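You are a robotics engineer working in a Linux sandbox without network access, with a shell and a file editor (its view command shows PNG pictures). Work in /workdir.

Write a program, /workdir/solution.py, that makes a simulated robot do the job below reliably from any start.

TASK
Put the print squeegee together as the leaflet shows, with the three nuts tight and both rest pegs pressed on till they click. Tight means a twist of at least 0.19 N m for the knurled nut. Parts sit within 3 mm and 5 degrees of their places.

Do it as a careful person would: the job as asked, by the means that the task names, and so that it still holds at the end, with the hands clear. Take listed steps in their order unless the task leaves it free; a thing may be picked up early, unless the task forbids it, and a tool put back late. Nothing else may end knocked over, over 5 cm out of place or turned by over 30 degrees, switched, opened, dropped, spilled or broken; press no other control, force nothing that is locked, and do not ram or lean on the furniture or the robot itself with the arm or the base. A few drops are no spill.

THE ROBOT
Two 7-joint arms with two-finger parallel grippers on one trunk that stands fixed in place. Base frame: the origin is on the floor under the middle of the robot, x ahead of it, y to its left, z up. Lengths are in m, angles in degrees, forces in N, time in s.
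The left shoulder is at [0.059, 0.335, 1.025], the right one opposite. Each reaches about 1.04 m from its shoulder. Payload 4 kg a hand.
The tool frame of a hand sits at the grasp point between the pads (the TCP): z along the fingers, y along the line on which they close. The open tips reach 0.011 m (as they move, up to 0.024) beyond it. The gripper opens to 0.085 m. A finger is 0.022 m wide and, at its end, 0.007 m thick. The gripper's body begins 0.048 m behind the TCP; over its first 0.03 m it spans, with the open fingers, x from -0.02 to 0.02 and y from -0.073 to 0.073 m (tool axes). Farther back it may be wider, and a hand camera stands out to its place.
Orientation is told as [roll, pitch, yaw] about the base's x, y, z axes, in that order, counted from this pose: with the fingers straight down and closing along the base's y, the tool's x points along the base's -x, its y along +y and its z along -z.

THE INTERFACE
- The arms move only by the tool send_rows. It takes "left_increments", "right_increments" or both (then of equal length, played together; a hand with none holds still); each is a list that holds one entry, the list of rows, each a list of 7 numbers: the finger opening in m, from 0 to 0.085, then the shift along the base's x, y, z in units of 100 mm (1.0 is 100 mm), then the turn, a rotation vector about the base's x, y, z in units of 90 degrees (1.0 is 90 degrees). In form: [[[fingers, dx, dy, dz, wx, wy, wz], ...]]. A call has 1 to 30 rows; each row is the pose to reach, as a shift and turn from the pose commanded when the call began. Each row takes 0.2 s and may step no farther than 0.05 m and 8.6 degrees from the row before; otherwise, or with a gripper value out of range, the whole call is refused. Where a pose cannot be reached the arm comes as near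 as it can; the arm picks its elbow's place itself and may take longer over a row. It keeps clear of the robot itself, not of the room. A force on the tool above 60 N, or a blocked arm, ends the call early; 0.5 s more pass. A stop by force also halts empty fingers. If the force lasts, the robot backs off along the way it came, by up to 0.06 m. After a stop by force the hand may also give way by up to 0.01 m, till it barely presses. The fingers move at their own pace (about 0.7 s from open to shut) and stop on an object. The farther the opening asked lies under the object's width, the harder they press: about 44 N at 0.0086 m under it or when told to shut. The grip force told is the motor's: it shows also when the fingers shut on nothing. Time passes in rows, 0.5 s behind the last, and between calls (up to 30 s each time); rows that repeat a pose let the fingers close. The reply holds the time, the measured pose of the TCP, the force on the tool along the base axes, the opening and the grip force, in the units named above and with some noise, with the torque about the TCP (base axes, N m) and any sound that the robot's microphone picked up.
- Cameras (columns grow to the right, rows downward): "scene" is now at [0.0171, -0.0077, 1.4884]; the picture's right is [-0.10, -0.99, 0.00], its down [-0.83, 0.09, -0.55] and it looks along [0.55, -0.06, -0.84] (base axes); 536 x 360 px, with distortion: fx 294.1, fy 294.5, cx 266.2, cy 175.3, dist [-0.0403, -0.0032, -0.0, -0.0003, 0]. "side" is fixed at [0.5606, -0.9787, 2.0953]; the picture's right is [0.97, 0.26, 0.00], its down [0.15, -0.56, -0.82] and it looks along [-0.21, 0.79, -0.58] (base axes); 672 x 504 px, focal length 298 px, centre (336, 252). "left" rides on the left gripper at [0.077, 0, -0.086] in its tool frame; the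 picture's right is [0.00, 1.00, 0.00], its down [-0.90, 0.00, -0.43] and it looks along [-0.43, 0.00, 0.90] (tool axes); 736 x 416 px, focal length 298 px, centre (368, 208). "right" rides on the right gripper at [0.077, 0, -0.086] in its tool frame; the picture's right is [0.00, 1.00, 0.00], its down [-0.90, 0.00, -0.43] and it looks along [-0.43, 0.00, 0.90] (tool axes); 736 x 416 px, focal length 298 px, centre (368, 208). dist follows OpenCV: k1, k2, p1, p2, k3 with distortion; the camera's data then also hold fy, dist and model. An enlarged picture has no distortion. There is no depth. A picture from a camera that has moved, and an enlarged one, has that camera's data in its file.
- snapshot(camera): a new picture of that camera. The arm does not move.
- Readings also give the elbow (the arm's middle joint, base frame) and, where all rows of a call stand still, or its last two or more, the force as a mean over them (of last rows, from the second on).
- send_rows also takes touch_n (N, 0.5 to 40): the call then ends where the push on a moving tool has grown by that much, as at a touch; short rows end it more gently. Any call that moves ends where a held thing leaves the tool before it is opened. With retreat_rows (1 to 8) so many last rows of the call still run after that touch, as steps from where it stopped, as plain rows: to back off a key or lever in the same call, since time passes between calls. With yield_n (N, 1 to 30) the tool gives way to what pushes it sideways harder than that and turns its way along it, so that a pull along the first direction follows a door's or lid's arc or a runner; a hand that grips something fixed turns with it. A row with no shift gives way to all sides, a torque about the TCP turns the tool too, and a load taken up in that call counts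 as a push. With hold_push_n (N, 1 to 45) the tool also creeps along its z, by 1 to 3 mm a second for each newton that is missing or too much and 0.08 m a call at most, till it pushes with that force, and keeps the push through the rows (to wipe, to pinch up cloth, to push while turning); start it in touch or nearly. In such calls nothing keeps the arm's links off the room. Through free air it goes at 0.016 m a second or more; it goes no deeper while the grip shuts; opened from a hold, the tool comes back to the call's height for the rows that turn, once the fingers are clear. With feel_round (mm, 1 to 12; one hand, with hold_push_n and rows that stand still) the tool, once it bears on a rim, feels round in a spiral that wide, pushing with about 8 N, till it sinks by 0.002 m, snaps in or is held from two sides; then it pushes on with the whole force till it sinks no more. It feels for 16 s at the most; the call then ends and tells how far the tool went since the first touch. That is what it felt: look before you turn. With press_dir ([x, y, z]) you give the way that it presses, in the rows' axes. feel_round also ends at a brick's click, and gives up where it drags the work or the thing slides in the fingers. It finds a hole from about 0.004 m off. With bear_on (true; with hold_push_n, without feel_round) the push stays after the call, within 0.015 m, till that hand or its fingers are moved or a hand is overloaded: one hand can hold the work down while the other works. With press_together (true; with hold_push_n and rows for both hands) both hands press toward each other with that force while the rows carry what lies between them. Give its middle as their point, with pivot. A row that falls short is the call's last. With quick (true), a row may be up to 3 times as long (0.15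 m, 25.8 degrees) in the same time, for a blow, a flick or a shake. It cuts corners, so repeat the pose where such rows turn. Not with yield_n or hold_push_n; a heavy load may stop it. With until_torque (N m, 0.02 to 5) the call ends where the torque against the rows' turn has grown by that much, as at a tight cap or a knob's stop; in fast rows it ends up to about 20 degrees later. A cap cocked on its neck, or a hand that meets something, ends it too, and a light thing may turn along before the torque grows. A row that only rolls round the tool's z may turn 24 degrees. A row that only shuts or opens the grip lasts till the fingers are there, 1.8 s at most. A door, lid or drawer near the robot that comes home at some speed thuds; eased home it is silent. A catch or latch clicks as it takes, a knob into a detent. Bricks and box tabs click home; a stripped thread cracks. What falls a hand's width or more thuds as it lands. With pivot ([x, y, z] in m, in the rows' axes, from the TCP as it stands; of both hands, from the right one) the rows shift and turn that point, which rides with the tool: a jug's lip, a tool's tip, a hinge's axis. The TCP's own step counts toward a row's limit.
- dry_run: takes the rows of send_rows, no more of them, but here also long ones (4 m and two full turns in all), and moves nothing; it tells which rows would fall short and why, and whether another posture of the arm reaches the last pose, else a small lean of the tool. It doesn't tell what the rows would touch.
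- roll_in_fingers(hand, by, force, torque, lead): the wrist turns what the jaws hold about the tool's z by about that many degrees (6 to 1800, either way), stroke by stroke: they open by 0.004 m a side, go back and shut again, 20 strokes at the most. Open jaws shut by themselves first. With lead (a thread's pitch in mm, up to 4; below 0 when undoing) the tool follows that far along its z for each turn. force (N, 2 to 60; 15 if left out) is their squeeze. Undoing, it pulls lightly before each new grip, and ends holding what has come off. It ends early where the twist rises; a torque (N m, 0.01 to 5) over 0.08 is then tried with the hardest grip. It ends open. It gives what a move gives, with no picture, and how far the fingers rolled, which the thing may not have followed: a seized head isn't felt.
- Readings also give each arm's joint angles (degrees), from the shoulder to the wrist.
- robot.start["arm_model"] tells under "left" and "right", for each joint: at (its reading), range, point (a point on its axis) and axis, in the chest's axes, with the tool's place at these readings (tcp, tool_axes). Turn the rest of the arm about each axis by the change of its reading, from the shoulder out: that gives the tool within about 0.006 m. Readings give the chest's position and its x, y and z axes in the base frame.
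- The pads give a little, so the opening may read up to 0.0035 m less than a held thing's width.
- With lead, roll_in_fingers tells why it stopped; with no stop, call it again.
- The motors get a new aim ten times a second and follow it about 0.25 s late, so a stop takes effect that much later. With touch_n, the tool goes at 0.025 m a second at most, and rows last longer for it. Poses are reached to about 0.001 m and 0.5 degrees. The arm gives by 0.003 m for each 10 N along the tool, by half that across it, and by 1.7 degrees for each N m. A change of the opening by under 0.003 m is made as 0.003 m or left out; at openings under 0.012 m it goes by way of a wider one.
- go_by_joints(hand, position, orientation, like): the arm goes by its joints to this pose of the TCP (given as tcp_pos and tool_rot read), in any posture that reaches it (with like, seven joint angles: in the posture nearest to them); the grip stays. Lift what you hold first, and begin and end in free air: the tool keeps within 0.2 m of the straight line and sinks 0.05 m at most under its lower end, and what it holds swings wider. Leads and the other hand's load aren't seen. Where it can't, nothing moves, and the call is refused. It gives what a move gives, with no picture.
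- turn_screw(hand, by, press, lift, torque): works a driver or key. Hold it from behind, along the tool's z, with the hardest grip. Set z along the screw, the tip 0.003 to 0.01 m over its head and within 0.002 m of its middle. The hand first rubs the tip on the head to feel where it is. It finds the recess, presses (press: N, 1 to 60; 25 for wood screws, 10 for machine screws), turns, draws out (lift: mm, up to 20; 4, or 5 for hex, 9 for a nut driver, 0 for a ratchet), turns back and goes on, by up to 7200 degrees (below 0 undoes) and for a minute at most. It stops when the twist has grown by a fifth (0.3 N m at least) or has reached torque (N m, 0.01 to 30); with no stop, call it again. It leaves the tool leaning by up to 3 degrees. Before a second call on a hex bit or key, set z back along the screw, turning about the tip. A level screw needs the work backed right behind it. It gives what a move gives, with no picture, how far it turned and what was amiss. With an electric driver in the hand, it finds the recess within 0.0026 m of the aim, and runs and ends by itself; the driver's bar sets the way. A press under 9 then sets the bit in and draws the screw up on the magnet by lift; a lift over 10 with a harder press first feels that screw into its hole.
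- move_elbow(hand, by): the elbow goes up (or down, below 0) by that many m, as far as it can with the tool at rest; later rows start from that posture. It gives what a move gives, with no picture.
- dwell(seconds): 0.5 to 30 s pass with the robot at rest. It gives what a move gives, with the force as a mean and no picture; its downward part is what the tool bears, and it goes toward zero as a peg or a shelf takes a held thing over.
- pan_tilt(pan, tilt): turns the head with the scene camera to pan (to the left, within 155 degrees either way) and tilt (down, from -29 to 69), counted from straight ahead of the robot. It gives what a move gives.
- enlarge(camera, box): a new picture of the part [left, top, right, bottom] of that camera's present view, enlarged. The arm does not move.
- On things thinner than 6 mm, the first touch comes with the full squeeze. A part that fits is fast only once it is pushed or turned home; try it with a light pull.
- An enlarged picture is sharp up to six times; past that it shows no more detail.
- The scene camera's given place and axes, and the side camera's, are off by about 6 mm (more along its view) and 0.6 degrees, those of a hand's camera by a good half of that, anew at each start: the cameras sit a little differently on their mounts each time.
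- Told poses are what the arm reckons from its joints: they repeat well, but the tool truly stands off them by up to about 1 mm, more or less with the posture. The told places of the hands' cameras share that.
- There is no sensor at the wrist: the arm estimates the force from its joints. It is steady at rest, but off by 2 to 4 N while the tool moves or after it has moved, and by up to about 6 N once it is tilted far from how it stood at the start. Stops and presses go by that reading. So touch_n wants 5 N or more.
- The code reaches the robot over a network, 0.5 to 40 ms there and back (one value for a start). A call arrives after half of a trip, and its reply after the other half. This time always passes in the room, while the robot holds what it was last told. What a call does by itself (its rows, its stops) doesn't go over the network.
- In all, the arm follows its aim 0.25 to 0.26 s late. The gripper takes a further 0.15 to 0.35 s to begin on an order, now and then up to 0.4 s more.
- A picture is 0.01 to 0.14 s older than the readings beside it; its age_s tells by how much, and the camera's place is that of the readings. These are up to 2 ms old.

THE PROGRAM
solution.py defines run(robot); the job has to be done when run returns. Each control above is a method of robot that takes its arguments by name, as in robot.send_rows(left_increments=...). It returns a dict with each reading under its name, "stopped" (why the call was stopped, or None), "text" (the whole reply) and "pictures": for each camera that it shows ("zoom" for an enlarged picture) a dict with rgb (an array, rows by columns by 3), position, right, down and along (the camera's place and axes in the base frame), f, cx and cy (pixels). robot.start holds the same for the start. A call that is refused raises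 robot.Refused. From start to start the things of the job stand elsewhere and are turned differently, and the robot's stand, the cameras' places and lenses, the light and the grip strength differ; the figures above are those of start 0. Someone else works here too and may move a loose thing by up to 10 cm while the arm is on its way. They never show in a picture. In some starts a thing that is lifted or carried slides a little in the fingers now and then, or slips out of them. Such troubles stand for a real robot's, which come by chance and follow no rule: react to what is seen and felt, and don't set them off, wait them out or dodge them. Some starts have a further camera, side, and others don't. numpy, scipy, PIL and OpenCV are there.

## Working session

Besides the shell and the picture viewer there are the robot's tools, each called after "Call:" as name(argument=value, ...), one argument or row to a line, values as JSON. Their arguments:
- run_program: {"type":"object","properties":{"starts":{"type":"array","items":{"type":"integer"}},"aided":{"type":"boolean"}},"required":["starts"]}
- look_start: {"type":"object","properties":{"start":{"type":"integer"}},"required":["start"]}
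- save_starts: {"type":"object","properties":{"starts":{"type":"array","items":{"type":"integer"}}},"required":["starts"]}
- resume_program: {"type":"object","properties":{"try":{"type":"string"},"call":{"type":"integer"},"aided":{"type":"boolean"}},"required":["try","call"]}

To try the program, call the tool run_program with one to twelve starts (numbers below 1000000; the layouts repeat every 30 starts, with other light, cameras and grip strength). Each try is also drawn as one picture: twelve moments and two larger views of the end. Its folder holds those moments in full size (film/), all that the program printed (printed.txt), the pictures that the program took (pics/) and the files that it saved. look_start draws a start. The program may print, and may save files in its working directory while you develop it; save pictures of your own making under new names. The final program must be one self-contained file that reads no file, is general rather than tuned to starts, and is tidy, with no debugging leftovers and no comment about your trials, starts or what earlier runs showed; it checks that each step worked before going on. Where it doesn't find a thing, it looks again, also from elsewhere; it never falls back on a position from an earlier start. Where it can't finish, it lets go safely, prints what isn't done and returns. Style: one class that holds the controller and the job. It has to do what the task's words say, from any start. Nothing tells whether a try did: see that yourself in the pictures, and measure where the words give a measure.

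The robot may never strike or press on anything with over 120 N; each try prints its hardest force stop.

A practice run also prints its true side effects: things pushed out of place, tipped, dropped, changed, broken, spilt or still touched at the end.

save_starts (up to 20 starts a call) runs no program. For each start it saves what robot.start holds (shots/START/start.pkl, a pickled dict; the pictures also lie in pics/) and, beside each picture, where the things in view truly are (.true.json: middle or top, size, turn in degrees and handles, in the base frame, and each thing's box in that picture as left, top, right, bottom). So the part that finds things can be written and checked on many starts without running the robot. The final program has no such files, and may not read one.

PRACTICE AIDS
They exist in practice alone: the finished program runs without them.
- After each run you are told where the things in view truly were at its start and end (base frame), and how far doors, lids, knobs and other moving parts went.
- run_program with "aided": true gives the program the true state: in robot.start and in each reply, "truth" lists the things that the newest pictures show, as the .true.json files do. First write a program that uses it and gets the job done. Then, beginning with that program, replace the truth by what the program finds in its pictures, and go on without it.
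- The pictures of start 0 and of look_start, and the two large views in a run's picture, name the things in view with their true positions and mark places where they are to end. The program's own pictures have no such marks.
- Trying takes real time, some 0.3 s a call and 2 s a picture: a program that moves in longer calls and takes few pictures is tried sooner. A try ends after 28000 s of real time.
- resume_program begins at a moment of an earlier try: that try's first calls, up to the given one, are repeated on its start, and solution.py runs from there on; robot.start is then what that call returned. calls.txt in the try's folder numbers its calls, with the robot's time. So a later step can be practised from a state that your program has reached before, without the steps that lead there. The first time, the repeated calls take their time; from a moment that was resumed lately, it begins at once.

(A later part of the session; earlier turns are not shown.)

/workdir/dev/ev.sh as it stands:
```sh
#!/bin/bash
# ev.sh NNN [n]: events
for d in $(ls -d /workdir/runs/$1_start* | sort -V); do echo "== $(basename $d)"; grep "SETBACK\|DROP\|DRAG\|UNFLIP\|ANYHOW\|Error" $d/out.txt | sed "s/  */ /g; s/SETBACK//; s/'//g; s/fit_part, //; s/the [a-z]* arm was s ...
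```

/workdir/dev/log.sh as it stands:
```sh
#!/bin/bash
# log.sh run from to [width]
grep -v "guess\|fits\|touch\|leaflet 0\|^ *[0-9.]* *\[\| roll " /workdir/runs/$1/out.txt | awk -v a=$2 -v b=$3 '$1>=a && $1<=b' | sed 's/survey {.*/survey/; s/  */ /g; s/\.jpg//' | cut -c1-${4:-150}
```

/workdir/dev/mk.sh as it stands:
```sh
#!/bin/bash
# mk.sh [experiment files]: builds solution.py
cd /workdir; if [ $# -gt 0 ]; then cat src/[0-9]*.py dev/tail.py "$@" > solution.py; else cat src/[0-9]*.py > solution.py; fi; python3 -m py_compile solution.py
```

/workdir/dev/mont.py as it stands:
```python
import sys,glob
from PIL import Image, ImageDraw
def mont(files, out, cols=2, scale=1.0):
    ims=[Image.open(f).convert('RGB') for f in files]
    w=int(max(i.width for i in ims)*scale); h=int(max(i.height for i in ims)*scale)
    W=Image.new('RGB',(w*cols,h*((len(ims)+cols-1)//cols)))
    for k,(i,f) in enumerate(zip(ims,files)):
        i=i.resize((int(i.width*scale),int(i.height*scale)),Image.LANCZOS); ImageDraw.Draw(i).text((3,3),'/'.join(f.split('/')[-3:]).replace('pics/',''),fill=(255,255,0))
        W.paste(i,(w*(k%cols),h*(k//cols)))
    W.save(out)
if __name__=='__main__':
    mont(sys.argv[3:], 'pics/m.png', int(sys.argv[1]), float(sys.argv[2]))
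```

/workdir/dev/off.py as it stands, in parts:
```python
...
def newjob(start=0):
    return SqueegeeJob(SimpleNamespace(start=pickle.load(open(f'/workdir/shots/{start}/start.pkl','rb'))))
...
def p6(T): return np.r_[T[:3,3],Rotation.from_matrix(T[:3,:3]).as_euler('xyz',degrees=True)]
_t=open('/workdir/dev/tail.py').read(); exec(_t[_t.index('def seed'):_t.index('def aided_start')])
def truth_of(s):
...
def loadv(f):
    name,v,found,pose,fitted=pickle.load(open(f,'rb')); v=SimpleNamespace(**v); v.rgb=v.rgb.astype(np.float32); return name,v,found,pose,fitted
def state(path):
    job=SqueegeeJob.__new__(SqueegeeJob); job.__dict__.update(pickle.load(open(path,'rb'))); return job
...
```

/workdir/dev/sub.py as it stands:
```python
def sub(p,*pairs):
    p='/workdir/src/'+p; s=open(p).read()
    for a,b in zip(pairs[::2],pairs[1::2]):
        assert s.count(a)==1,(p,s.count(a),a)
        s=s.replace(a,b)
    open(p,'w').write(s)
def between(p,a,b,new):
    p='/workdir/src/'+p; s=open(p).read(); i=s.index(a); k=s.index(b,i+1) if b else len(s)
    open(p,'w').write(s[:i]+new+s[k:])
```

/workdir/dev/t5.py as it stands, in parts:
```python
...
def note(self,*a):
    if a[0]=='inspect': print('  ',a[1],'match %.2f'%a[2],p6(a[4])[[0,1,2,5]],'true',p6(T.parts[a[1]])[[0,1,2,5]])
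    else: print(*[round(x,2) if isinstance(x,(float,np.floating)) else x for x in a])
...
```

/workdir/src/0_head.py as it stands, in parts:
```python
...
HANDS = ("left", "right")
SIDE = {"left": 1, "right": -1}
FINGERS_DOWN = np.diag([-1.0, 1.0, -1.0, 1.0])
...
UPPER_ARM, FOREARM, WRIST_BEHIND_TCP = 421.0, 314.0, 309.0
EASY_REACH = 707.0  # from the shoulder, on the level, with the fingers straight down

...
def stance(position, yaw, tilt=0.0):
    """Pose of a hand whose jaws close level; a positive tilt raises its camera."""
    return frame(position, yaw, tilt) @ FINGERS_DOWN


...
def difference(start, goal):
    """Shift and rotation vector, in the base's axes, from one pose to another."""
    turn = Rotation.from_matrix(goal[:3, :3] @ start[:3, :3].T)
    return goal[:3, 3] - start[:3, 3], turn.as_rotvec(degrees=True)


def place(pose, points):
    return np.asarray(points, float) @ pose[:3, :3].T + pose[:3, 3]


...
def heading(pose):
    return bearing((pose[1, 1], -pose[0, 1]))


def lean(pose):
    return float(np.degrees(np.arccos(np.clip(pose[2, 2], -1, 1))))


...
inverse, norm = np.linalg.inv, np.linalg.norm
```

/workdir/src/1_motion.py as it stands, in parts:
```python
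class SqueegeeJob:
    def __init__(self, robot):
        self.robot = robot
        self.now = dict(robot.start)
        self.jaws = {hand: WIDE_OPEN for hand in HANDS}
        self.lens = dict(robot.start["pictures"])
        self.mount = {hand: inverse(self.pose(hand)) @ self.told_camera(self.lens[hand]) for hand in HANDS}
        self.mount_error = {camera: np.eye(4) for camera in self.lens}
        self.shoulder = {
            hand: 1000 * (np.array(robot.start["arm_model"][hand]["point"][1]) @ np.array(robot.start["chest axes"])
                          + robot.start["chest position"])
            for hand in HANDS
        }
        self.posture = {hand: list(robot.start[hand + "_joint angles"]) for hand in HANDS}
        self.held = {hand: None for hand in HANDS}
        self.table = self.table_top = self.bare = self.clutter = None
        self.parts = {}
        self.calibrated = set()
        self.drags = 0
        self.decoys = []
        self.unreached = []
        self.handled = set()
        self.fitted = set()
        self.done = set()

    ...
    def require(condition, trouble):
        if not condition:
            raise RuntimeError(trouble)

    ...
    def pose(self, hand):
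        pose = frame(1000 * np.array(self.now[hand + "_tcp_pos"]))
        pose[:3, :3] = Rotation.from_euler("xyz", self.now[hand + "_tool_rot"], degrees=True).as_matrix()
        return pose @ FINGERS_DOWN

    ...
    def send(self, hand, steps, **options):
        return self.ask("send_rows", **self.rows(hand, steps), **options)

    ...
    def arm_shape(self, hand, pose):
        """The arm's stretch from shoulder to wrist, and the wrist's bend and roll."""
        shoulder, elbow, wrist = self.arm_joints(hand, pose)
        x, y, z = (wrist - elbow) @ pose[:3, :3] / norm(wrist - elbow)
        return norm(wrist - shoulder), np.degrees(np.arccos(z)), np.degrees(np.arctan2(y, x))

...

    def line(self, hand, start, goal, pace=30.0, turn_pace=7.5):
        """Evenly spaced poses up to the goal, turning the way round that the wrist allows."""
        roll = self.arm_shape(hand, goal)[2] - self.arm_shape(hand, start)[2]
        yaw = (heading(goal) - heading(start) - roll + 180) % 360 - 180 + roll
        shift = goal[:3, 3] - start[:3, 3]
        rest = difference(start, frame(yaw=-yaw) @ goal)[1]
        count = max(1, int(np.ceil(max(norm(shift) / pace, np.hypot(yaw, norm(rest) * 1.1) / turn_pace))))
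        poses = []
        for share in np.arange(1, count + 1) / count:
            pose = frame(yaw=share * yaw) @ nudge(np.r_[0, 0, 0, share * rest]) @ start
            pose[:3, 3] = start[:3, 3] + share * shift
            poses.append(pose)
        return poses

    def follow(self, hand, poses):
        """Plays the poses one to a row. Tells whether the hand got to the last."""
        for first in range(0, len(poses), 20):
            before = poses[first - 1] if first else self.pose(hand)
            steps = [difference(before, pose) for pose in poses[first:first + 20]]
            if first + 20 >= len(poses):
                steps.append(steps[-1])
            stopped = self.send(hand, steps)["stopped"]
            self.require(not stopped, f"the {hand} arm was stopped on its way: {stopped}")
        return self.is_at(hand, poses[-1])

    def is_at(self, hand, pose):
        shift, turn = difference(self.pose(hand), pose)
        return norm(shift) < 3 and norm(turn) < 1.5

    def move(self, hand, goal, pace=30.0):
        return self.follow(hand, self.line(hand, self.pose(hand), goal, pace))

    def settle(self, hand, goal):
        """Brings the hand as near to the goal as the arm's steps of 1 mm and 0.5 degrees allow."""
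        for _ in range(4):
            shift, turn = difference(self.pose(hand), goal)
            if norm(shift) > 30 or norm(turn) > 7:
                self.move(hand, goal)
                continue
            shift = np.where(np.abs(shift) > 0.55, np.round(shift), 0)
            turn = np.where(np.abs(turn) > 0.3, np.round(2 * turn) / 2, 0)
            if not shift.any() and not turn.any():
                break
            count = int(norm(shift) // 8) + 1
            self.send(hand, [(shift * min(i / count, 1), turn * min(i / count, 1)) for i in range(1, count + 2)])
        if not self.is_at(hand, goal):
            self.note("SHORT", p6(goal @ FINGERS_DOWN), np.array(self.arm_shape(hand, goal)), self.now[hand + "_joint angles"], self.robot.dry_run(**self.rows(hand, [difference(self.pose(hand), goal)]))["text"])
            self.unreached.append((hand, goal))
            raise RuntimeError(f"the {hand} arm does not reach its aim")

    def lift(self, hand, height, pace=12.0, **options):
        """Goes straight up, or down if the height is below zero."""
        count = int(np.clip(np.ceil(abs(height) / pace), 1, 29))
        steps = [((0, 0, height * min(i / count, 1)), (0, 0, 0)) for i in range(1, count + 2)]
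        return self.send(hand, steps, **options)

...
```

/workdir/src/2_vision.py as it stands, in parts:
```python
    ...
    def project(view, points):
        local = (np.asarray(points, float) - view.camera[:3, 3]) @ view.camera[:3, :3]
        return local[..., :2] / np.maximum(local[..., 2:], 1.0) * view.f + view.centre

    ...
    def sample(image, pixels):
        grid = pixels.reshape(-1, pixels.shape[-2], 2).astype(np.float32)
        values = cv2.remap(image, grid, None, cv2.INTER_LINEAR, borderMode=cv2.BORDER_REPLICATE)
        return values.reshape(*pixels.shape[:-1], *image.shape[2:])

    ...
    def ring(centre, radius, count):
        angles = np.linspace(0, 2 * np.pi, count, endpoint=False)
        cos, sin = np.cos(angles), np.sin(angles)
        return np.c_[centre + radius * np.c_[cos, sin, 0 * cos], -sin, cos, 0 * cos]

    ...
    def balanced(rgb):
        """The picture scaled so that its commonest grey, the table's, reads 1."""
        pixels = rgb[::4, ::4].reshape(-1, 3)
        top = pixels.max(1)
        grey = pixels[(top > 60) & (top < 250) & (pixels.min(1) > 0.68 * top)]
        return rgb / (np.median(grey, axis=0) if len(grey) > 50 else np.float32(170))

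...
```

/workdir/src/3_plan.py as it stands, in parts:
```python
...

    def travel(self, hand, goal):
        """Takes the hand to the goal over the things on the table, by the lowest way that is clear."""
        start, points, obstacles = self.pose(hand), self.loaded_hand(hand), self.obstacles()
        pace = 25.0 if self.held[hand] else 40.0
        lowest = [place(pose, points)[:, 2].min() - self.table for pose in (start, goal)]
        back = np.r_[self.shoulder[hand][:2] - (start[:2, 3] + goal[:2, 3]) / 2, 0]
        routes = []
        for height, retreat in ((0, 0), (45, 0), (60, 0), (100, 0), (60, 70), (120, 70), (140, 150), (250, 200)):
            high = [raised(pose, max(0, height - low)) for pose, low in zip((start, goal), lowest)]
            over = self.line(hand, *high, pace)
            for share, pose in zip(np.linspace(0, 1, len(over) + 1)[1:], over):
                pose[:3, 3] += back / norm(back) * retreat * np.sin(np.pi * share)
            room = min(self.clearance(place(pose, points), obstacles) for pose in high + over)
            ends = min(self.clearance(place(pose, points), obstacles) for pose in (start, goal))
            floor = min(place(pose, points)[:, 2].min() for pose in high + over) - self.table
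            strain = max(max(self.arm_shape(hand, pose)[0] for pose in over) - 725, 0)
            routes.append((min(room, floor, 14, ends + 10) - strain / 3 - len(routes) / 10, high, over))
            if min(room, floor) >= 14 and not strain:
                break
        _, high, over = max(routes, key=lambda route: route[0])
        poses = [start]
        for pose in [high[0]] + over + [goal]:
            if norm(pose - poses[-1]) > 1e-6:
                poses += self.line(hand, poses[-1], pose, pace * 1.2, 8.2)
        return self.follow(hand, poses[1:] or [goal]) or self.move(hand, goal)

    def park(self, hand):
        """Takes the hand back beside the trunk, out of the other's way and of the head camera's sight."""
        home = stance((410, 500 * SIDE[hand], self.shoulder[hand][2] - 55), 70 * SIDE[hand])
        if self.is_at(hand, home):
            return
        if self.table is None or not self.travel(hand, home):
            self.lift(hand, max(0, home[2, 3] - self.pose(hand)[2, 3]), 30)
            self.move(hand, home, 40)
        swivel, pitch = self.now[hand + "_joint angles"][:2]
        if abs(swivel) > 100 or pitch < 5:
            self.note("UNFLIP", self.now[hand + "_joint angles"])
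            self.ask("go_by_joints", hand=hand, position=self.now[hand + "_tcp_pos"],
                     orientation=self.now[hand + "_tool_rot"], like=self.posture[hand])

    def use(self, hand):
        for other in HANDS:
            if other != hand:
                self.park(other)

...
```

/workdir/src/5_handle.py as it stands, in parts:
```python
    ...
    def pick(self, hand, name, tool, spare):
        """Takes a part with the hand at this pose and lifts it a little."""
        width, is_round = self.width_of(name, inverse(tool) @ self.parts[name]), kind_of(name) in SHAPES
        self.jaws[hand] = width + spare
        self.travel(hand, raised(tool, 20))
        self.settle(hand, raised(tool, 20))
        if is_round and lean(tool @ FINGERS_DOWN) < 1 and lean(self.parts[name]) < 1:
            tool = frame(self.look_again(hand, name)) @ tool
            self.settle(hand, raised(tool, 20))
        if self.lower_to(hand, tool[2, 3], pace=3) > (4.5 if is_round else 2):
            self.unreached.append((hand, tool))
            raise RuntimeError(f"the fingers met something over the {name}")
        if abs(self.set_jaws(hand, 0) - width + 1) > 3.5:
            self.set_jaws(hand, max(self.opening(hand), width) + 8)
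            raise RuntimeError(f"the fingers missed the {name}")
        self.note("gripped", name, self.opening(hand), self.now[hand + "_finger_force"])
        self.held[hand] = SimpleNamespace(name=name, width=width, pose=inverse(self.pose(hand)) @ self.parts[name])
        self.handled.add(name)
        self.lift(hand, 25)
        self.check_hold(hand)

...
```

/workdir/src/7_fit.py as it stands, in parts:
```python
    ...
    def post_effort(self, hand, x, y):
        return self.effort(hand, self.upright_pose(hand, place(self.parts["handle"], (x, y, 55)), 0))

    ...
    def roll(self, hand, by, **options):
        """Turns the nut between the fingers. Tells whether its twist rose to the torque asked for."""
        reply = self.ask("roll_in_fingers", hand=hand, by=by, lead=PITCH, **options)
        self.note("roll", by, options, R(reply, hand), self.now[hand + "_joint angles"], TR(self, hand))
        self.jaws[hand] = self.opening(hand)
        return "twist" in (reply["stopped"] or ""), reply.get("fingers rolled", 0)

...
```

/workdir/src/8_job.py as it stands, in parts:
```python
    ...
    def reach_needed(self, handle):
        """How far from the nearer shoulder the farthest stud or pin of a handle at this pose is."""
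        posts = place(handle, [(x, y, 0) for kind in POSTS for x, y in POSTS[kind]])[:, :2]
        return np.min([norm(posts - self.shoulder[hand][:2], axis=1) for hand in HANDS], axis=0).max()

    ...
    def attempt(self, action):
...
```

```bash
cd /workdir && cat > /tmp/ed.py <<'EOF'
import sys; sys.path.insert(0,'/workdir/dev')
from sub import *
between('1_motion.py','    def line(','        shift = goal[:3, 3] - start','''    def roll_needed(self, hand, goal):
        """By how much the wrist has to roll, between its stops, to get to this pose."""
        now = self.arm_shape(hand, self.pose(hand))[2]
        told = SIDE[hand] * (WRIST_MIDDLE - self.now[hand + "_joint angles"][6])
        return self.arm_shape(hand, goal)[2] - now - 360 * round((told - now) / 360)

    @staticmethod
    def line(start, goal, pace, roll=0.0, turn_pace=7.5):
        """Evenly spaced poses up to the goal, turning the way round that comes nearest to this roll."""
        yaw = (heading(goal) - heading(start) - roll + 180) % 360 - 180 + roll
''')
between('1_motion.py','    def follow(','    def settle(','''    def follow(self, hand, poses):
        """Plays the poses one to a row, as long as the hand keeps up. Tells whether it got near the last."""
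        for first in range(0, len(poses), 20):
            before, some = poses[first - 1] if first else self.pose(hand), poses[first:first + 20]
            steps = [difference(before, pose) for pose in some]
            if first + 20 >= len(poses):
                steps.append(steps[-1])
            stopped = self.send(hand, steps)["stopped"]
            self.require(not stopped, f"the {hand} arm was stopped on its way: {stopped}")
            if not self.is_at(hand, some[-1], 4):
                return False
        return True

    def is_at(self, hand, pose, slack=1):
        shift, turn = difference(self.pose(hand), pose)
        return norm(shift) < 3 * slack and norm(turn) < 1.5 * slack

    def move(self, hand, goal, pace=30.0):
        return self.follow(hand, self.line(self.pose(hand), goal, pace, self.roll_needed(hand, goal)))

    def give_up_on(self, hand, pose, trouble):
        """Marks a pose of the hand as one to be avoided."""
        self.note("SHORT", p6(pose @ FINGERS_DOWN), np.array(self.arm_shape(hand, pose)), self.now[hand + "_joint angles"], p6(self.pose(hand) @ FINGERS_DOWN))
        self.unreached.append((hand, pose))
        raise RuntimeError(trouble)

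''')
between('1_motion.py','            self.note("SHORT", p6(goal','''
    def lift(''','''            self.give_up_on(hand, goal, f"the {hand} arm does not reach its aim")
''')
sub('1_motion.py' if 'self.posture' in open('/workdir/src/1_motion.py').read() else '0_head.py','''        self.posture = {hand: list(robot.start[hand + "_joint angles"]) for hand in HANDS}
''','')
sub('0_head.py','EASY_REACH =','''WRIST_MIDDLE = 40.0  # what the last joint reads where the wrist's roll counts as zero
PARKED_JOINTS = [-30.0, 16.0, -10.0, 103.0, 3.0, 61.0, 134.0]
EASY_REACH =''')
sub('5_handle.py','''            self.unreached.append((hand, tool))
            raise RuntimeError(f"the fingers met something over the {name}")
''','''            self.give_up_on(hand, tool, f"the fingers met something over the {name}")
''')
sub('3_plan.py','''    def travel(self, hand, goal):
        """Takes the hand to the goal over the things on the table, by the lowest way that is clear."""''',
'''    def route(self, hand, goal):
        """Poses that take the hand to the goal over the things on the table, by the lowest way that is clear."""''',
'self.line(hand, *high, pace)','self.line(*high, pace, self.roll_needed(hand, goal))',
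'''self.line(hand, poses[-1], pose, pace * 1.2, 8.2)
        return self.follow(hand, poses[1:] or [goal]) or self.move(hand, goal)
''','''self.line(poses[-1], pose, pace * 1.2, turn_pace=8.2)
        return poses[1:] or [goal]

    def travel(self, hand, goal):
        if not any(self.follow(hand, self.route(hand, goal)) for _ in range(2)):
            self.give_up_on(hand, goal, f"the {hand} arm does not get to its aim")
''')
between('3_plan.py','        if self.is_at(hand, home):','    def use(','''        if self.is_at(hand, home, 4):
            return
        if self.table is None or not self.follow(hand, self.route(hand, home)):
            self.lift(hand, max(0, home[2, 3] - self.pose(hand)[2, 3]), 30)
            self.move(hand, home, 40)
        twisted = np.abs(np.subtract(self.now[hand + "_joint angles"], PARKED_JOINTS)).max() > 75
        if twisted or not self.is_at(hand, home, 4):
            self.note("UNFLIP", self.now[hand + "_joint angles"], p6(self.pose(hand) @ FINGERS_DOWN))
            self.attempt(partial(self.ask, "go_by_joints", hand=hand, position=(home[:3, 3] / 1000).tolist(),
                                 orientation=[0, 0, heading(home)], like=PARKED_JOINTS))

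''')
EOF
python3 /tmp/ed.py; grep -n "self.line(\|self.travel(.*)[^$]\|if .*self.travel\|self.move(" src/*.py | grep -v "^src/[0-9a-z_]*.py:[0-9]*: *self.travel" | cut -c1-150; python3 - <<'EOF'
import pickle,numpy as np
exec(open('/workdir/dev/off.py').read())
for s in range(20):
    j=newjob(s); print(s,*[(h[0],[round(v) for v in j.now[h+'_joint angles']],round(j.roll_needed(h,stance((410,500*SIDE[h],970),70*SIDE[h])))) for h in HANDS if abs(j.now[h+'_joint angles'][6]-140)>30 or j.now[h+'_joint angles'][2]>20],end='; ')
EOF
```

```text
src/1_motion.py:121:        return self.follow(hand, self.line(self.pose(hand), goal, pace, self.roll_needed(hand, goal)))
src/1_motion.py:134:                self.move(hand, goal)
src/3_plan.py:102:            over = self.line(*high, pace, self.roll_needed(hand, goal))
src/3_plan.py:116:                poses += self.line(poses[-1], pose, pace * 1.2, turn_pace=8.2)
src/3_plan.py:130:            self.move(hand, home, 40)
src/4_find.py:197:            self.move(hand, stance((x, SIDE[hand] * y, self.shoulder[hand][2] + 40), 0, 5), 40)
0; 1; 2; 3; 4; 5; 6; 7; 8 ('r', [14, 30, 51, 80, -24, 81, -143], 289); 9; 10; 11; 12; 13; 14; 15; 16; 17; 18; 19; 
```

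```bash
cd /workdir && dev/mk.sh dev/full.py
```

```text
(no output)
```

Call:
run_program(
  starts=[38,46,47,49,32,35],
)

```text
start 38: the program ran to its end; ended at 1231 s after 463 calls; force stops 0; side effects: none; picture: runs/033_start38/film.png
truly, at the start (base frame, m): squeegee handle middle [0.656, -0.185, 0.757], turned -42.0 degrees; squeegee rubber middle [0.544, -0.286, 0.756], turned -51.0 degrees; clamp bar middle [0.67, -0.057, 0.755], turned -47.0 degrees; knurled nut middle [0.898, -0.299, 0.747], turned -93.0 degrees; knurled nut middle [0.668, -0.303, 0.747], turned 142.0 degrees; knurled nut middle [0.842, -0.282, 0.747], turned -104.0 degrees; rest peg middle [0.488, -0.058, 0.749], turned 111.0 degrees; rest peg middle [0.432, -0.126, 0.749], turned 119.0 degrees; batten rest middle [0.544, -0.286, 0.746], turned -51.0 degrees; batten rest middle [0.67, -0.057, 0.746], turned -47.0 degrees
truly, at the end (base frame, m): squeegee handle middle [0.657, -0.186, 0.757], turned -43.0 degrees; squeegee rubber middle [0.636, -0.21, 0.752], turned -43.0 degrees; clamp bar middle [0.643, -0.201, 0.76], turned -42.0 degrees; knurled nut middle [0.709, -0.262, 0.771], turned -142.0 degrees; knurled nut middle [0.577, -0.14, 0.771], turned 136.0 degrees; knurled nut middle [0.643, -0.201, 0.771], turned -122.0 degrees; rest peg middle [0.702, -0.203, 0.776], turned 175.0 degrees; rest peg middle [0.636, -0.143, 0.776], turned 36.0 degrees; wire reel middle [0.693, 0.651, 0.914], turned -45.0 degrees; batten rest middle [0.543, -0.286, 0.746], turned -51.0 degrees; wired breadboard middle [0.746, 0.513, 0.91], turned -33.0 degrees; motor plug middle [0.725, -0.529, 0.746], turned 45.0 degrees; motor plug middle [0.768, -0.485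, 0.746], turned 45.0 degrees; motor plug middle [0.772, -0.532, 0.746], turned 45.0 degrees
Setback: the nut 2 slipped out of the fingers
The squeegee is put together.

start 46: the program ran to its end; ended at 1313 s after 513 calls; force stops 0; side effects: none; picture: runs/033_start46/film.png
truly, at the start (base frame, m): squeegee handle middle [0.663, -0.055, 0.757], turned -41.0 degrees; squeegee rubber middle [0.474, -0.118, 0.756], turned -44.0 degrees; clamp bar middle [0.681, 0.057, 0.755], turned -38.0 degrees; knurled nut middle [0.681, -0.306, 0.747], turned 94.0 degrees; knurled nut middle [0.64, -0.222, 0.747], turned -38.0 degrees; knurled nut middle [0.557, -0.101, 0.747], turned -138.0 degrees; rest peg middle [0.451, 0.114, 0.749], turned -73.0 degrees; rest peg middle [0.463, 0.003, 0.749], turned -79.0 degrees; motor plug middle [0.725, -0.388, 0.746], turned 45.0 degrees; batten rest middle [0.474, -0.118, 0.746], turned -44.0 degrees; motor plug middle [0.768, -0.344, 0.746], turned 45.0 degrees; motor plug middle [0.772, -0.391, 0.746], turned 45.0 degrees; motor plug middle [0.812, -0.3, 0.746], turned 45.0 degrees; motor plug middle [0.816, -0.347, 0.746], turned 45.0 degrees; batten rest middle [0.681, 0.057, 0.746], turned -38.0 degrees
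truly, at the end (base frame, m): squeegee handle middle [0.659, -0.063, 0.757], turned -41.0 degrees; squeegee rubber middle [0.638, -0.086, 0.752], turned -41.0 degrees; clamp bar middle [0.646, -0.078, 0.76], turned -41.0 degrees; knurled nut middle [0.713, -0.137, 0.771], turned -46.0 degrees; knurled nut middle [0.577, -0.019, 0.771], turned -18.0 degrees; knurled nut middle [0.645, -0.078, 0.771], turned 151.0 degrees; rest peg middle [0.704, -0.079, 0.776], turned -171.0 degrees; rest peg middle [0.636, -0.02, 0.776], turned -143.0 degrees; wired breadboard middle [0.746, 0.654, 0.91], turned -33.0 degrees; motor plug middle [0.725, -0.388, 0.746], turned 45.0 degrees; wire reel middle [0.693, 0.792, 0.914], turned -45.0 degrees; motor plug middle [0.772, -0.391, 0.746], turned 45.0 degrees; batten rest middle [0.474, -0.118, 0.746], turned -44.0 degrees
Setback: the bar slipped out of the fingers
Setback: the fingers met something over the handle
Setback: the left arm does not get to its aim
Setback: the peg 1 is not where it was seen
The squeegee is put together.

start 47: the program ran to its end; ended at 1173 s after 438 calls; force stops 0; side effects: none; picture: runs/033_start47/film.png
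truly, at the start (base frame, m): squeegee handle middle [0.629, -0.017, 0.757], turned -42.0 degrees; squeegee rubber middle [0.562, -0.138, 0.756], turned -48.0 degrees; clamp bar middle [0.707, 0.059, 0.755], turned -30.0 degrees; knurled nut middle [0.741, -0.181, 0.747], turned -97.0 degrees; knurled nut middle [0.711, -0.228, 0.747], turned 134.0 degrees; knurled nut middle [0.813, -0.131, 0.747], turned 36.0 degrees; rest peg middle [0.359, -0.031, 0.749], turned 169.0 degrees; rest peg middle [0.423, -0.038, 0.749], turned 177.0 degrees; batten rest middle [0.562, -0.138, 0.746], turned -48.0 degrees; motor plug middle [0.724, -0.388, 0.746], turned 45.0 degrees; motor plug middle [0.768, -0.344, 0.746], turned 45.0 degrees; motor plug middle [0.772, -0.391, 0.746], turned 45.0 degrees; motor plug middle [0.812, -0.3, 0.746], turned 45.0 degrees; motor plug middle [0.816, -0.348, 0.746], turned 45.0 degrees
truly, at the end (base frame, m): squeegee handle middle [0.625, -0.016, 0.757], turned -44.0 degrees; squeegee rubber middle [0.603, -0.039, 0.752], turned -44.0 degrees; clamp bar middle [0.611, -0.031, 0.76], turned -44.0 degrees; knurled nut middle [0.546, 0.031, 0.771], turned -93.0 degrees; knurled nut middle [0.611, -0.031, 0.771], turned 88.0 degrees; knurled nut middle [0.676, -0.093, 0.771], turned 17.0 degrees; rest peg middle [0.605, 0.027, 0.776], turned 89.0 degrees; rest peg middle [0.67, -0.035, 0.776], turned 15.0 degrees; wired breadboard middle [0.746, 0.654, 0.91], turned -33.0 degrees; motor plug middle [0.724, -0.388, 0.746], turned 45.0 degrees; wire reel middle [0.693, 0.792, 0.914], turned -45.0 degrees; motor plug middle [0.772, -0.391, 0.746], turned 45.0 degrees
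The squeegee is put together.

start 49: the program ran to its end; ended at 1451 s after 559 calls; force stops 0; side effects: none; picture: runs/033_start49/film.png
truly, at the start (base frame, m): squeegee handle middle [0.615, -0.095, 0.757], turned -51.0 degrees; squeegee rubber middle [0.453, -0.095, 0.756], turned -38.0 degrees; clamp bar middle [0.665, 0.014, 0.755], turned -60.0 degrees; knurled nut middle [0.779, -0.116, 0.747], turned 2.0 degrees; knurled nut middle [0.698, -0.311, 0.747], turned -152.0 degrees; knurled nut middle [0.607, -0.258, 0.747], turned -148.0 degrees; rest peg middle [0.525, 0.138, 0.749], turned -140.0 degrees; rest peg middle [0.457, 0.037, 0.749], turned -173.0 degrees; batten rest middle [0.665, 0.014, 0.746], turned -60.0 degrees; leaflet middle [0.817, 0.119, 0.873], turned -39.0 degrees; batten rest middle [0.453, -0.095, 0.746], turned -38.0 degrees; motor plug middle [0.689, -0.423, 0.746], turned 45.0 degrees; motor plug middle [0.733, -0.379, 0.746], turned 45.0 degrees; motor plug middle [0.737, -0.426, 0.746], turned 45.0 degrees
truly, at the end (base frame, m): squeegee handle middle [0.618, -0.094, 0.757], turned -53.0 degrees; squeegee rubber middle [0.593, -0.113, 0.752], turned -53.0 degrees; clamp bar middle [0.602, -0.107, 0.76], turned -53.0 degrees; knurled nut middle [0.656, -0.178, 0.771], turned -36.0 degrees; knurled nut middle [0.601, -0.106, 0.771], turned 55.0 degrees; knurled nut middle [0.547, -0.035, 0.771], turned 176.0 degrees; rest peg middle [0.659, -0.119, 0.776], turned 140.0 degrees; rest peg middle [0.605, -0.048, 0.776], turned 30.0 degrees; wired breadboard middle [0.71, 0.619, 0.91], turned -33.0 degrees; wire reel middle [0.657, 0.757, 0.914], turned -45.0 degrees; motor plug middle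 [0.689, -0.423, 0.746], turned 45.0 degrees; motor plug middle [0.737, -0.426, 0.746], turned 45.0 degrees; motor plug middle [0.733, -0.379, 0.746], turned 45.0 degrees; wire reel middle [0.838, 0.536, 0.914], turned -45.0 degrees; motor plug middle [0.78, -0.383, 0.746], turned 45.0 degrees
Setback: the bar sticks on the studs
Setback: the right arm was stopped on its way: stopped in row 11 (right hand): the held thing left the tool; the commanded pose is now the measured one
The squeegee is put together.

start 32: the program ran to its end; ended at 1177 s after 451 calls; force stops 0; side effects: none; picture: runs/033_start32/film.png
truly, at the start (base frame, m): squeegee handle middle [0.576, -0.034, 0.757], turned -38.0 degrees; squeegee rubber middle [0.504, -0.155, 0.756], turned -54.0 degrees; clamp bar middle [0.7, -0.011, 0.755], turned -42.0 degrees; knurled nut middle [0.671, -0.332, 0.747], turned 102.0 degrees; knurled nut middle [0.711, -0.226, 0.747], turned 81.0 degrees; knurled nut middle [0.836, -0.189, 0.747], turned 103.0 degrees; rest peg middle [0.462, 0.137, 0.749], turned -138.0 degrees; rest peg middle [0.382, 0.031, 0.749], turned 149.0 degrees; batten rest middle [0.504, -0.155, 0.746], turned -54.0 degrees; leaflet middle [0.807, 0.114, 0.873], turned -44.0 degrees; batten rest middle [0.7, -0.011, 0.746], turned -42.0 degrees
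truly, at the end (base frame, m): squeegee handle middle [0.57, -0.033, 0.757], turned -40.0 degrees; squeegee rubber middle [0.548, -0.057, 0.752], turned -40.0 degrees; clamp bar middle [0.557, -0.049, 0.76], turned -40.0 degrees; knurled nut middle [0.556, -0.049, 0.771], turned 22.0 degrees; knurled nut middle [0.487, 0.009, 0.771], turned 84.0 degrees; knurled nut middle [0.625, -0.107, 0.771], turned -13.0 degrees; rest peg middle [0.615, -0.049, 0.776], turned -93.0 degrees; rest peg middle [0.546, 0.009, 0.776], turned -10.0 degrees; wired breadboard middle [0.71, 0.619, 0.91], turned -33.0 degrees; wire reel middle [0.657, 0.757, 0.914], turned -45.0 degrees; motor plug middle [0.689, -0.423, 0.746], turned 45.0 degrees; motor plug middle [0.737, -0.426, 0.746], turned 45.0 degrees; motor plug middle [0.733, -0.379, 0.746], turned 45.0 degrees; batten rest middle [0.504, -0.155, 0.746], turned -54.0 degrees; wire reel middle [0.838, 0.536, 0.914], turned -45.0 degrees; motor plug middle [0.78, -0.383, 0.746], turned 45.0 degrees
Setback: the peg 2 is not where it was seen
The squeegee is put together.

start 35: the program ran to its end; ended at 1282 s after 495 calls; force stops 0; side effects: none; picture: runs/033_start35/film.png
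truly, at the start (base frame, m): squeegee handle middle [0.59, -0.018, 0.757], turned -42.0 degrees; squeegee rubber middle [0.505, -0.096, 0.756], turned -41.0 degrees; clamp bar middle [0.632, 0.079, 0.755], turned -48.0 degrees; knurled nut middle [0.709, -0.187, 0.747], turned 113.0 degrees; knurled nut middle [0.886, -0.097, 0.747], turned 98.0 degrees; knurled nut middle [0.749, -0.126, 0.747], turned 67.0 degrees; rest peg middle [0.515, 0.201, 0.749], turned 78.0 degrees; rest peg middle [0.498, 0.259, 0.749], turned -113.0 degrees; batten rest middle [0.505, -0.096, 0.746], turned -41.0 degrees; motor plug middle [0.689, -0.352, 0.746], turned 45.0 degrees; motor plug middle [0.733, -0.309, 0.746], turned 45.0 degrees; leaflet middle [0.74, 0.216, 0.873], turned -42.0 degrees; motor plug middle [0.736, -0.356, 0.746], turned 45.0 degrees; motor plug middle [0.777, -0.265, 0.746], turned 45.0 degrees; motor plug middle [0.78, -0.312, 0.746], turned 45.0 degrees; batten rest middle [0.632, 0.079, 0.746], turned -48.0 degrees
truly, at the end (base frame, m): squeegee handle middle [0.588, -0.019, 0.757], turned -43.0 degrees; squeegee rubber middle [0.566, -0.042, 0.752], turned -43.0 degrees; clamp bar middle [0.573, -0.035, 0.76], turned -43.0 degrees; knurled nut middle [0.574, -0.034, 0.771], turned 65.0 degrees; knurled nut middle [0.639, -0.096, 0.771], turned 48.0 degrees; knurled nut middle [0.508, 0.027, 0.771], turned 175.0 degrees; rest peg middle [0.632, -0.037, 0.776], turned -2.0 degrees; rest peg middle [0.567, 0.024, 0.776], turned 70.0 degrees; wired breadboard middle [0.711, 0.689, 0.91], turned -33.0 degrees; motor plug middle [0.689, -0.352, 0.746], turned 45.0 degrees; motor plug middle [0.736, -0.356, 0.746], turned 45.0 degrees; motor plug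 middle [0.733, -0.309, 0.746], turned 45.0 degrees; wire reel middle [0.838, 0.606, 0.914], turned -45.0 degrees
Setback: the rubber slipped out of the fingers
Setback: the nut 2 slipped out of the fingers
The squeegee is put together.
```

```bash
cd /workdir && dev/ev.sh 033 12; grep -c SHORT runs/033*/joints.txt
```

```text
== 033_start32
 705.8 ANYHOW 2.65 0.0
1068.1  the peg 2 is not where it was seen [fit_peg, push_peg, take_upright, shift, inspect_round]
== 033_start35
 153.1  the rubber slipped out of the fingers [fit_plate, lay_plate, pick, check_hold]
 309.6  the nut 2 slipped out of the fingers [fit_nut, start_nut, take_upright, pick, check_hold]
== 033_start38
 249.1  the nut 2 slipped out of the fingers [fit_nut, start_nut, take_upright, pick, check_hold]
 506.2 ANYHOW 2.78 0.0
1084.6 UNFLIP [27.6, 34.7, 84.0, 104.8, 143.9, -74.5, -3.6] [409.3 499.8 969.9 -0.1 0.1 69.8]
== 033_start46
 196.8  the bar slipped out of the fingers [fit_plate, lay_plate, check_hold]
 248.0  the fingers met something over the handle [draw_handle_near, pick]
1061.1 UNFLIP [12.8, 20.3, 52.1, 103.9, 162.4, -64.8, -24.6] [ 409.6 -500. 970.3 -0.3 0.4 -70. ]
1118.3 UNFLIP [19.5, 23.4, 62.9, 104.5, 157.1, -66.0, -19.0] [ 410.3 -500.2 969.6 0.2 0. -70.1]
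1151.3  the left arm does not get to its aim [fit_peg, push_peg, bring_over, travel]
1216.3  the peg 1 is not where it was seen [fit_peg, push_peg, take_upright, shift, inspect_round]
== 033_start47
 217.3 ANYHOW 2.41 0.0
 483.1 ANYHOW 2.4 0.0
== 033_start49
 301.5  the bar sticks on the studs [fit_part]
1230.6   11 (right hand): the held thing left the tool [fit_peg, push_peg, take_upright, shift, set_down, travel, <genexpr>, 
1333.8 UNFLIP [17.7, 22.5, 60.1, 104.2, 158.7, -66.0, -20.3] [ 409.5 -500. 970.3 -0.2 0.2 -69.7]
1381.1 UNFLIP [7.7, 18.3, 44.3, 104.3, 165.5, -63.1, -28.3] [410.2 499.4 969.6 -0.2 0.1 70. ]
runs/033_start32/joints.txt:0
runs/033_start35/joints.txt:0
runs/033_start38/joints.txt:0
runs/033_start46/joints.txt:3
runs/033_start47/joints.txt:0
runs/033_start49/joints.txt:0
```

```bash
cd /workdir && dev/log.sh 033_start49 235 330 150 | sed 's/change \[[^]]*\]//' | grep -v survey | head -30; echo; dev/log.sh 033_start46 185 250 170 | sed 's/change \[[^]]*\]//' | grep -v "survey\|SHORT"; awk '$1>1120 && $1<1153' runs/033_start46/joints.txt | cut -c1-110 | sed -n '1,2p;5p;9,30p' | awk '{k=$2 $3 $4 $5; if(k!=p)print; p=k}'
```

```text
 237.3 v17_inspect_bar match 0.92  at [ 598.55 -107.74 765.68 -0.16 1.46 128.37]
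 237.3 seat [-0.52 3.79]
 256.6 pressed -0.95 [-0.3, 0.0, 13.4] None
 269.0 v18_inspect_bar match 0.88  at [ 599.03 -108.18 765.27 -0.07 1.2 128.31]
 269.0 seat [-0.52 2.97]
 289.1 pressed -1.05 [-1.9, 0.6, 15.6] None
 301.5 v19_inspect_bar match 0.90  at [ 598.61 -107.77 765.97 0.32 1.77 128.35]
 301.5 SETBACK the bar sticks on the studs ['fit_part']
 314.6 v20_inspect_bar match 0.93  at [ 597.72 -106.46 767.09 -0.02 -0. 129.49]
 317.1 v21_inspect_handle match 0.98  at [ 599.37 -106.55 740.71 0. -0.04 -50.58]
 322.4 v22_inspect_bar match 0.92  at [ 598.76 -107.93 764.21 0.64 0.21 129.02]
 322.4 v23_inspect_handle match 1.00  at [ 598.66 -107.58 739.67 0. -0.05 -51.01]
 322.4 seat [0.29 0.79]
 322.4 STEP ['nut', -90.0]
 327.5 v24_inspect_nut2 match 0.96  at [ 605.96 -257.46 739.82 0. -0. -0. ]
 327.5 shift nut 2 right 11.0 0.0 0.0 [528. 72. 740.07]

 185.9 v13_hold_bar match 1.00  at [681. 55.43 784.5 -0.34 0.32 -38.73]
 189.6 v14_inspect_handle match 0.85  at [648.01 -72.69 740.2 0. -0.05 -41.47]
 192.8 v15_hold_bar match 0.98  at [648.03 -73.16 782.66 -0.05 -1.28 -41.36]
 193.8 aim [ 0.38 -0.15 -0.38 -0.16 0.05 -0.13]
 196.8 SETBACK the bar slipped out of the fingers ['fit_part', 'fit_plate', 'lay_plate', 'check_hold']
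 210.1 v16_inspect_bar match 0.81  at [666.72 -69.27 748.51 -16.27 3.08 138.57]
 215.1 v17_inspect_handle match 1.00  at [653.35 -68.79 739.09 0. 0.03 -39.89]
 215.1 draw handle right [653.35 -68.79 739.09 0. 0.03 -39.89] [ 673.35 -188.79 739.09 0. 0.03 -39.89]
 220.4 v18_inspect_nut2 match 0.98  at [ 640.08 -222.64 739.71 0. -0. -0. ]
 220.4 shift nut 2 right 11.0 0.0 0.0 [384. 0. 739.93]
 223.5 v19_inspect_nut2 match 0.96  at [ 640.06 -222.82 739.71 -0. -0. -0. ]
 227.0 gripped nut 2 24.8 29.5
 238.6 set down -0.53
 244.4 v20_inspect_handle match 0.92  at [651.94 -69.7 740.01 -0. 0.03 -40.06]
 248.0 SETBACK the fingers met something over the handle ['fit_part', 'draw_handle_near', 'pick']
1128.5 r -31 16 -6 103 2 62 134 | 410 -500 970 0 0 -70 | 466 79 89 | 34 216 93 | 0  
1131.5 l 4 41 -28 102 21 40 48 | 481 128 811 0 5 90 | 467 60 -16 | -70 -112 94 | 12  
1136.0 l 18 44 -19 97 19 43 28 | 479 83 792 0 0 105 | 495 65 4 | -89 -119 98 | 2  
1142.4 l 19 46 -18 97 20 40 28 | 479 84 771 0 0 105 | 492 63 5 | -86 -123 99 | 2  
1143.7 l 18 43 -19 97 19 43 29 | 479 84 796 0 0 105 | 495 65 4 | -89 -118 98 | 4  
1147.1 l 31 79 -7 2 7 99 0 | 677 -49 849 0 0 148 | 738 100 0 | 3 4 7 | 12  SHORT
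```

```bash
cd /workdir && grep -A1 ANYHOW runs/033_start47/out.txt runs/033_start32/out.txt runs/033_start38/out.txt | grep -v "^--" | cut -c10-140; python3 dev/mont.py 4 0.45 $(grep -A1 ANYHOW runs/033_start{47,32,38}/out.txt | grep -o "^runs/[0-9a-z_]*\|v[0-9]*_inspect_[a-z0-9]*.jpg" | awk '/^runs/{d=$0} /^v/{print d"/"$0}'); python3 - <<'EOF'
exec(open('/workdir/dev/off.py').read())
j=state('/workdir/runs/033_start46/step6.pkl'); print([j.post_effort(h,45,38) for h in HANDS],[(h,p6(p@FINGERS_DOWN)) for h,p in j.unreached]); j.unreached=[]; print([j.post_effort(h,45,38) for h in HANDS],j.reach_needed(j.parts['handle']))
EOF
```

```text
start47/out.txt: 217.3    ANYHOW 2.41 0.0
start47/out.txt- 217.3 v17_inspect_nut1.jpg match 0.96 change [ 0.36  0.29 -0.29  0.   -0.   -0.  ] at [ 741.53 -181.17  739.21    
start47/out.txt: 483.1    ANYHOW 2.4 0.0
start47/out.txt- 483.1 v27_inspect_nut2.jpg match 0.95 change [ 1.07 -0.06 -0.27  0.   -0.   -0.  ] at [ 710.89 -228.64  739.24    
start32/out.txt: 705.8    ANYHOW 2.65 0.0
start32/out.txt- 705.8 v37_inspect_nut3.jpg match 0.96 change [ 0.77  0.47 -0.03  0.    0.    0.  ] at [ 836.35 -189.35  739.74    
start38/out.txt: 506.2    ANYHOW 2.78 0.0
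start38/out.txt- 506.2 v31_inspect_nut3.jpg match 0.94 change [ 0.2  -4.69 -0.09  0.    0.    0.  ] at [ 842.33 -281.39  739.75    
[inf, inf] [('right', array([658.61, -27.62, 780.43,  -0.  ,   0.03, -40.06]))]
[inf, inf] 706.9763773788369
```

View /workdir/pics/m.png

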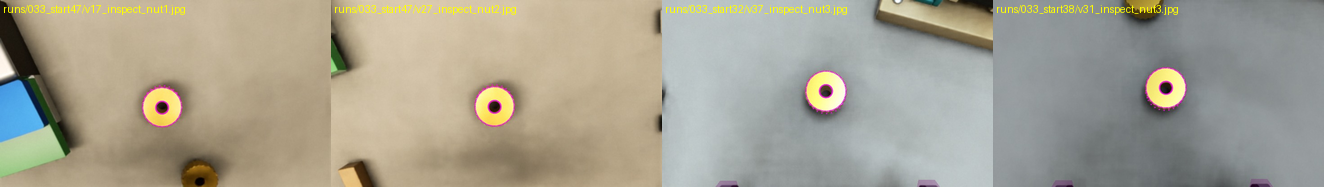

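```bash
cd /workdir && cat > dev/t8.py <<'EOF'
exec(open('/workdir/dev/off.py').read())
j=newjob(0); j.table=740; rows=[]
for f in sorted(glob.glob('runs/03[13]_*/v*_inspect_nut?.pkl')):
    name,v,found,pose,fitted=loadv(f)
    if lean(found)>5: continue
    px=j.project(v,place(found,np.vstack([j.ring((0,0,14),r,30)[:,:3] for r in (6,8,10)])))
    hsv=j.sample(cv2.cvtColor(j.balanced(v.rgb),cv2.COLOR_RGB2HSV),px[None])[0]; raw=j.sample(v.rgb,px[None])[0]
    rows.append((*np.percentile(hsv[:,1],(10,50)),*np.percentile(hsv[:,0],(10,90)),np.median(hsv[:,2]),*np.median(raw,0)))
rows=np.array(sorted(rows)); print(len(rows)); print(rows[:9])
EOF
python3 dev/t8.py
```

```text
106
[[  0.18   0.39  46.16  54.78   1.44 254.48 254.36 161.04]
 [  0.28   0.54  51.1   63.21   1.34 249.72 225.73  94.03]
 [  0.3    0.41  53.8   60.27   1.4  254.5  228.49 114.54]
 [  0.32   0.43  54.37  68.19   1.3  254.51 236.77 112.44]
 [  0.38   0.49  49.86  52.66   1.84 254.15 245.43 136.98]
 [  0.48   0.58  50.39  53.03   1.42 237.78 228.48 105.45]
 [  0.5    0.55  52.64  56.48   1.4  251.55 237.34 107.82]
 [  0.52   0.55  52.54  54.85   1.49 241.98 228.27 102.66]
 [  0.52   0.55  50.68  52.56   1.48 240.93 233.16 112.8 ]]
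```

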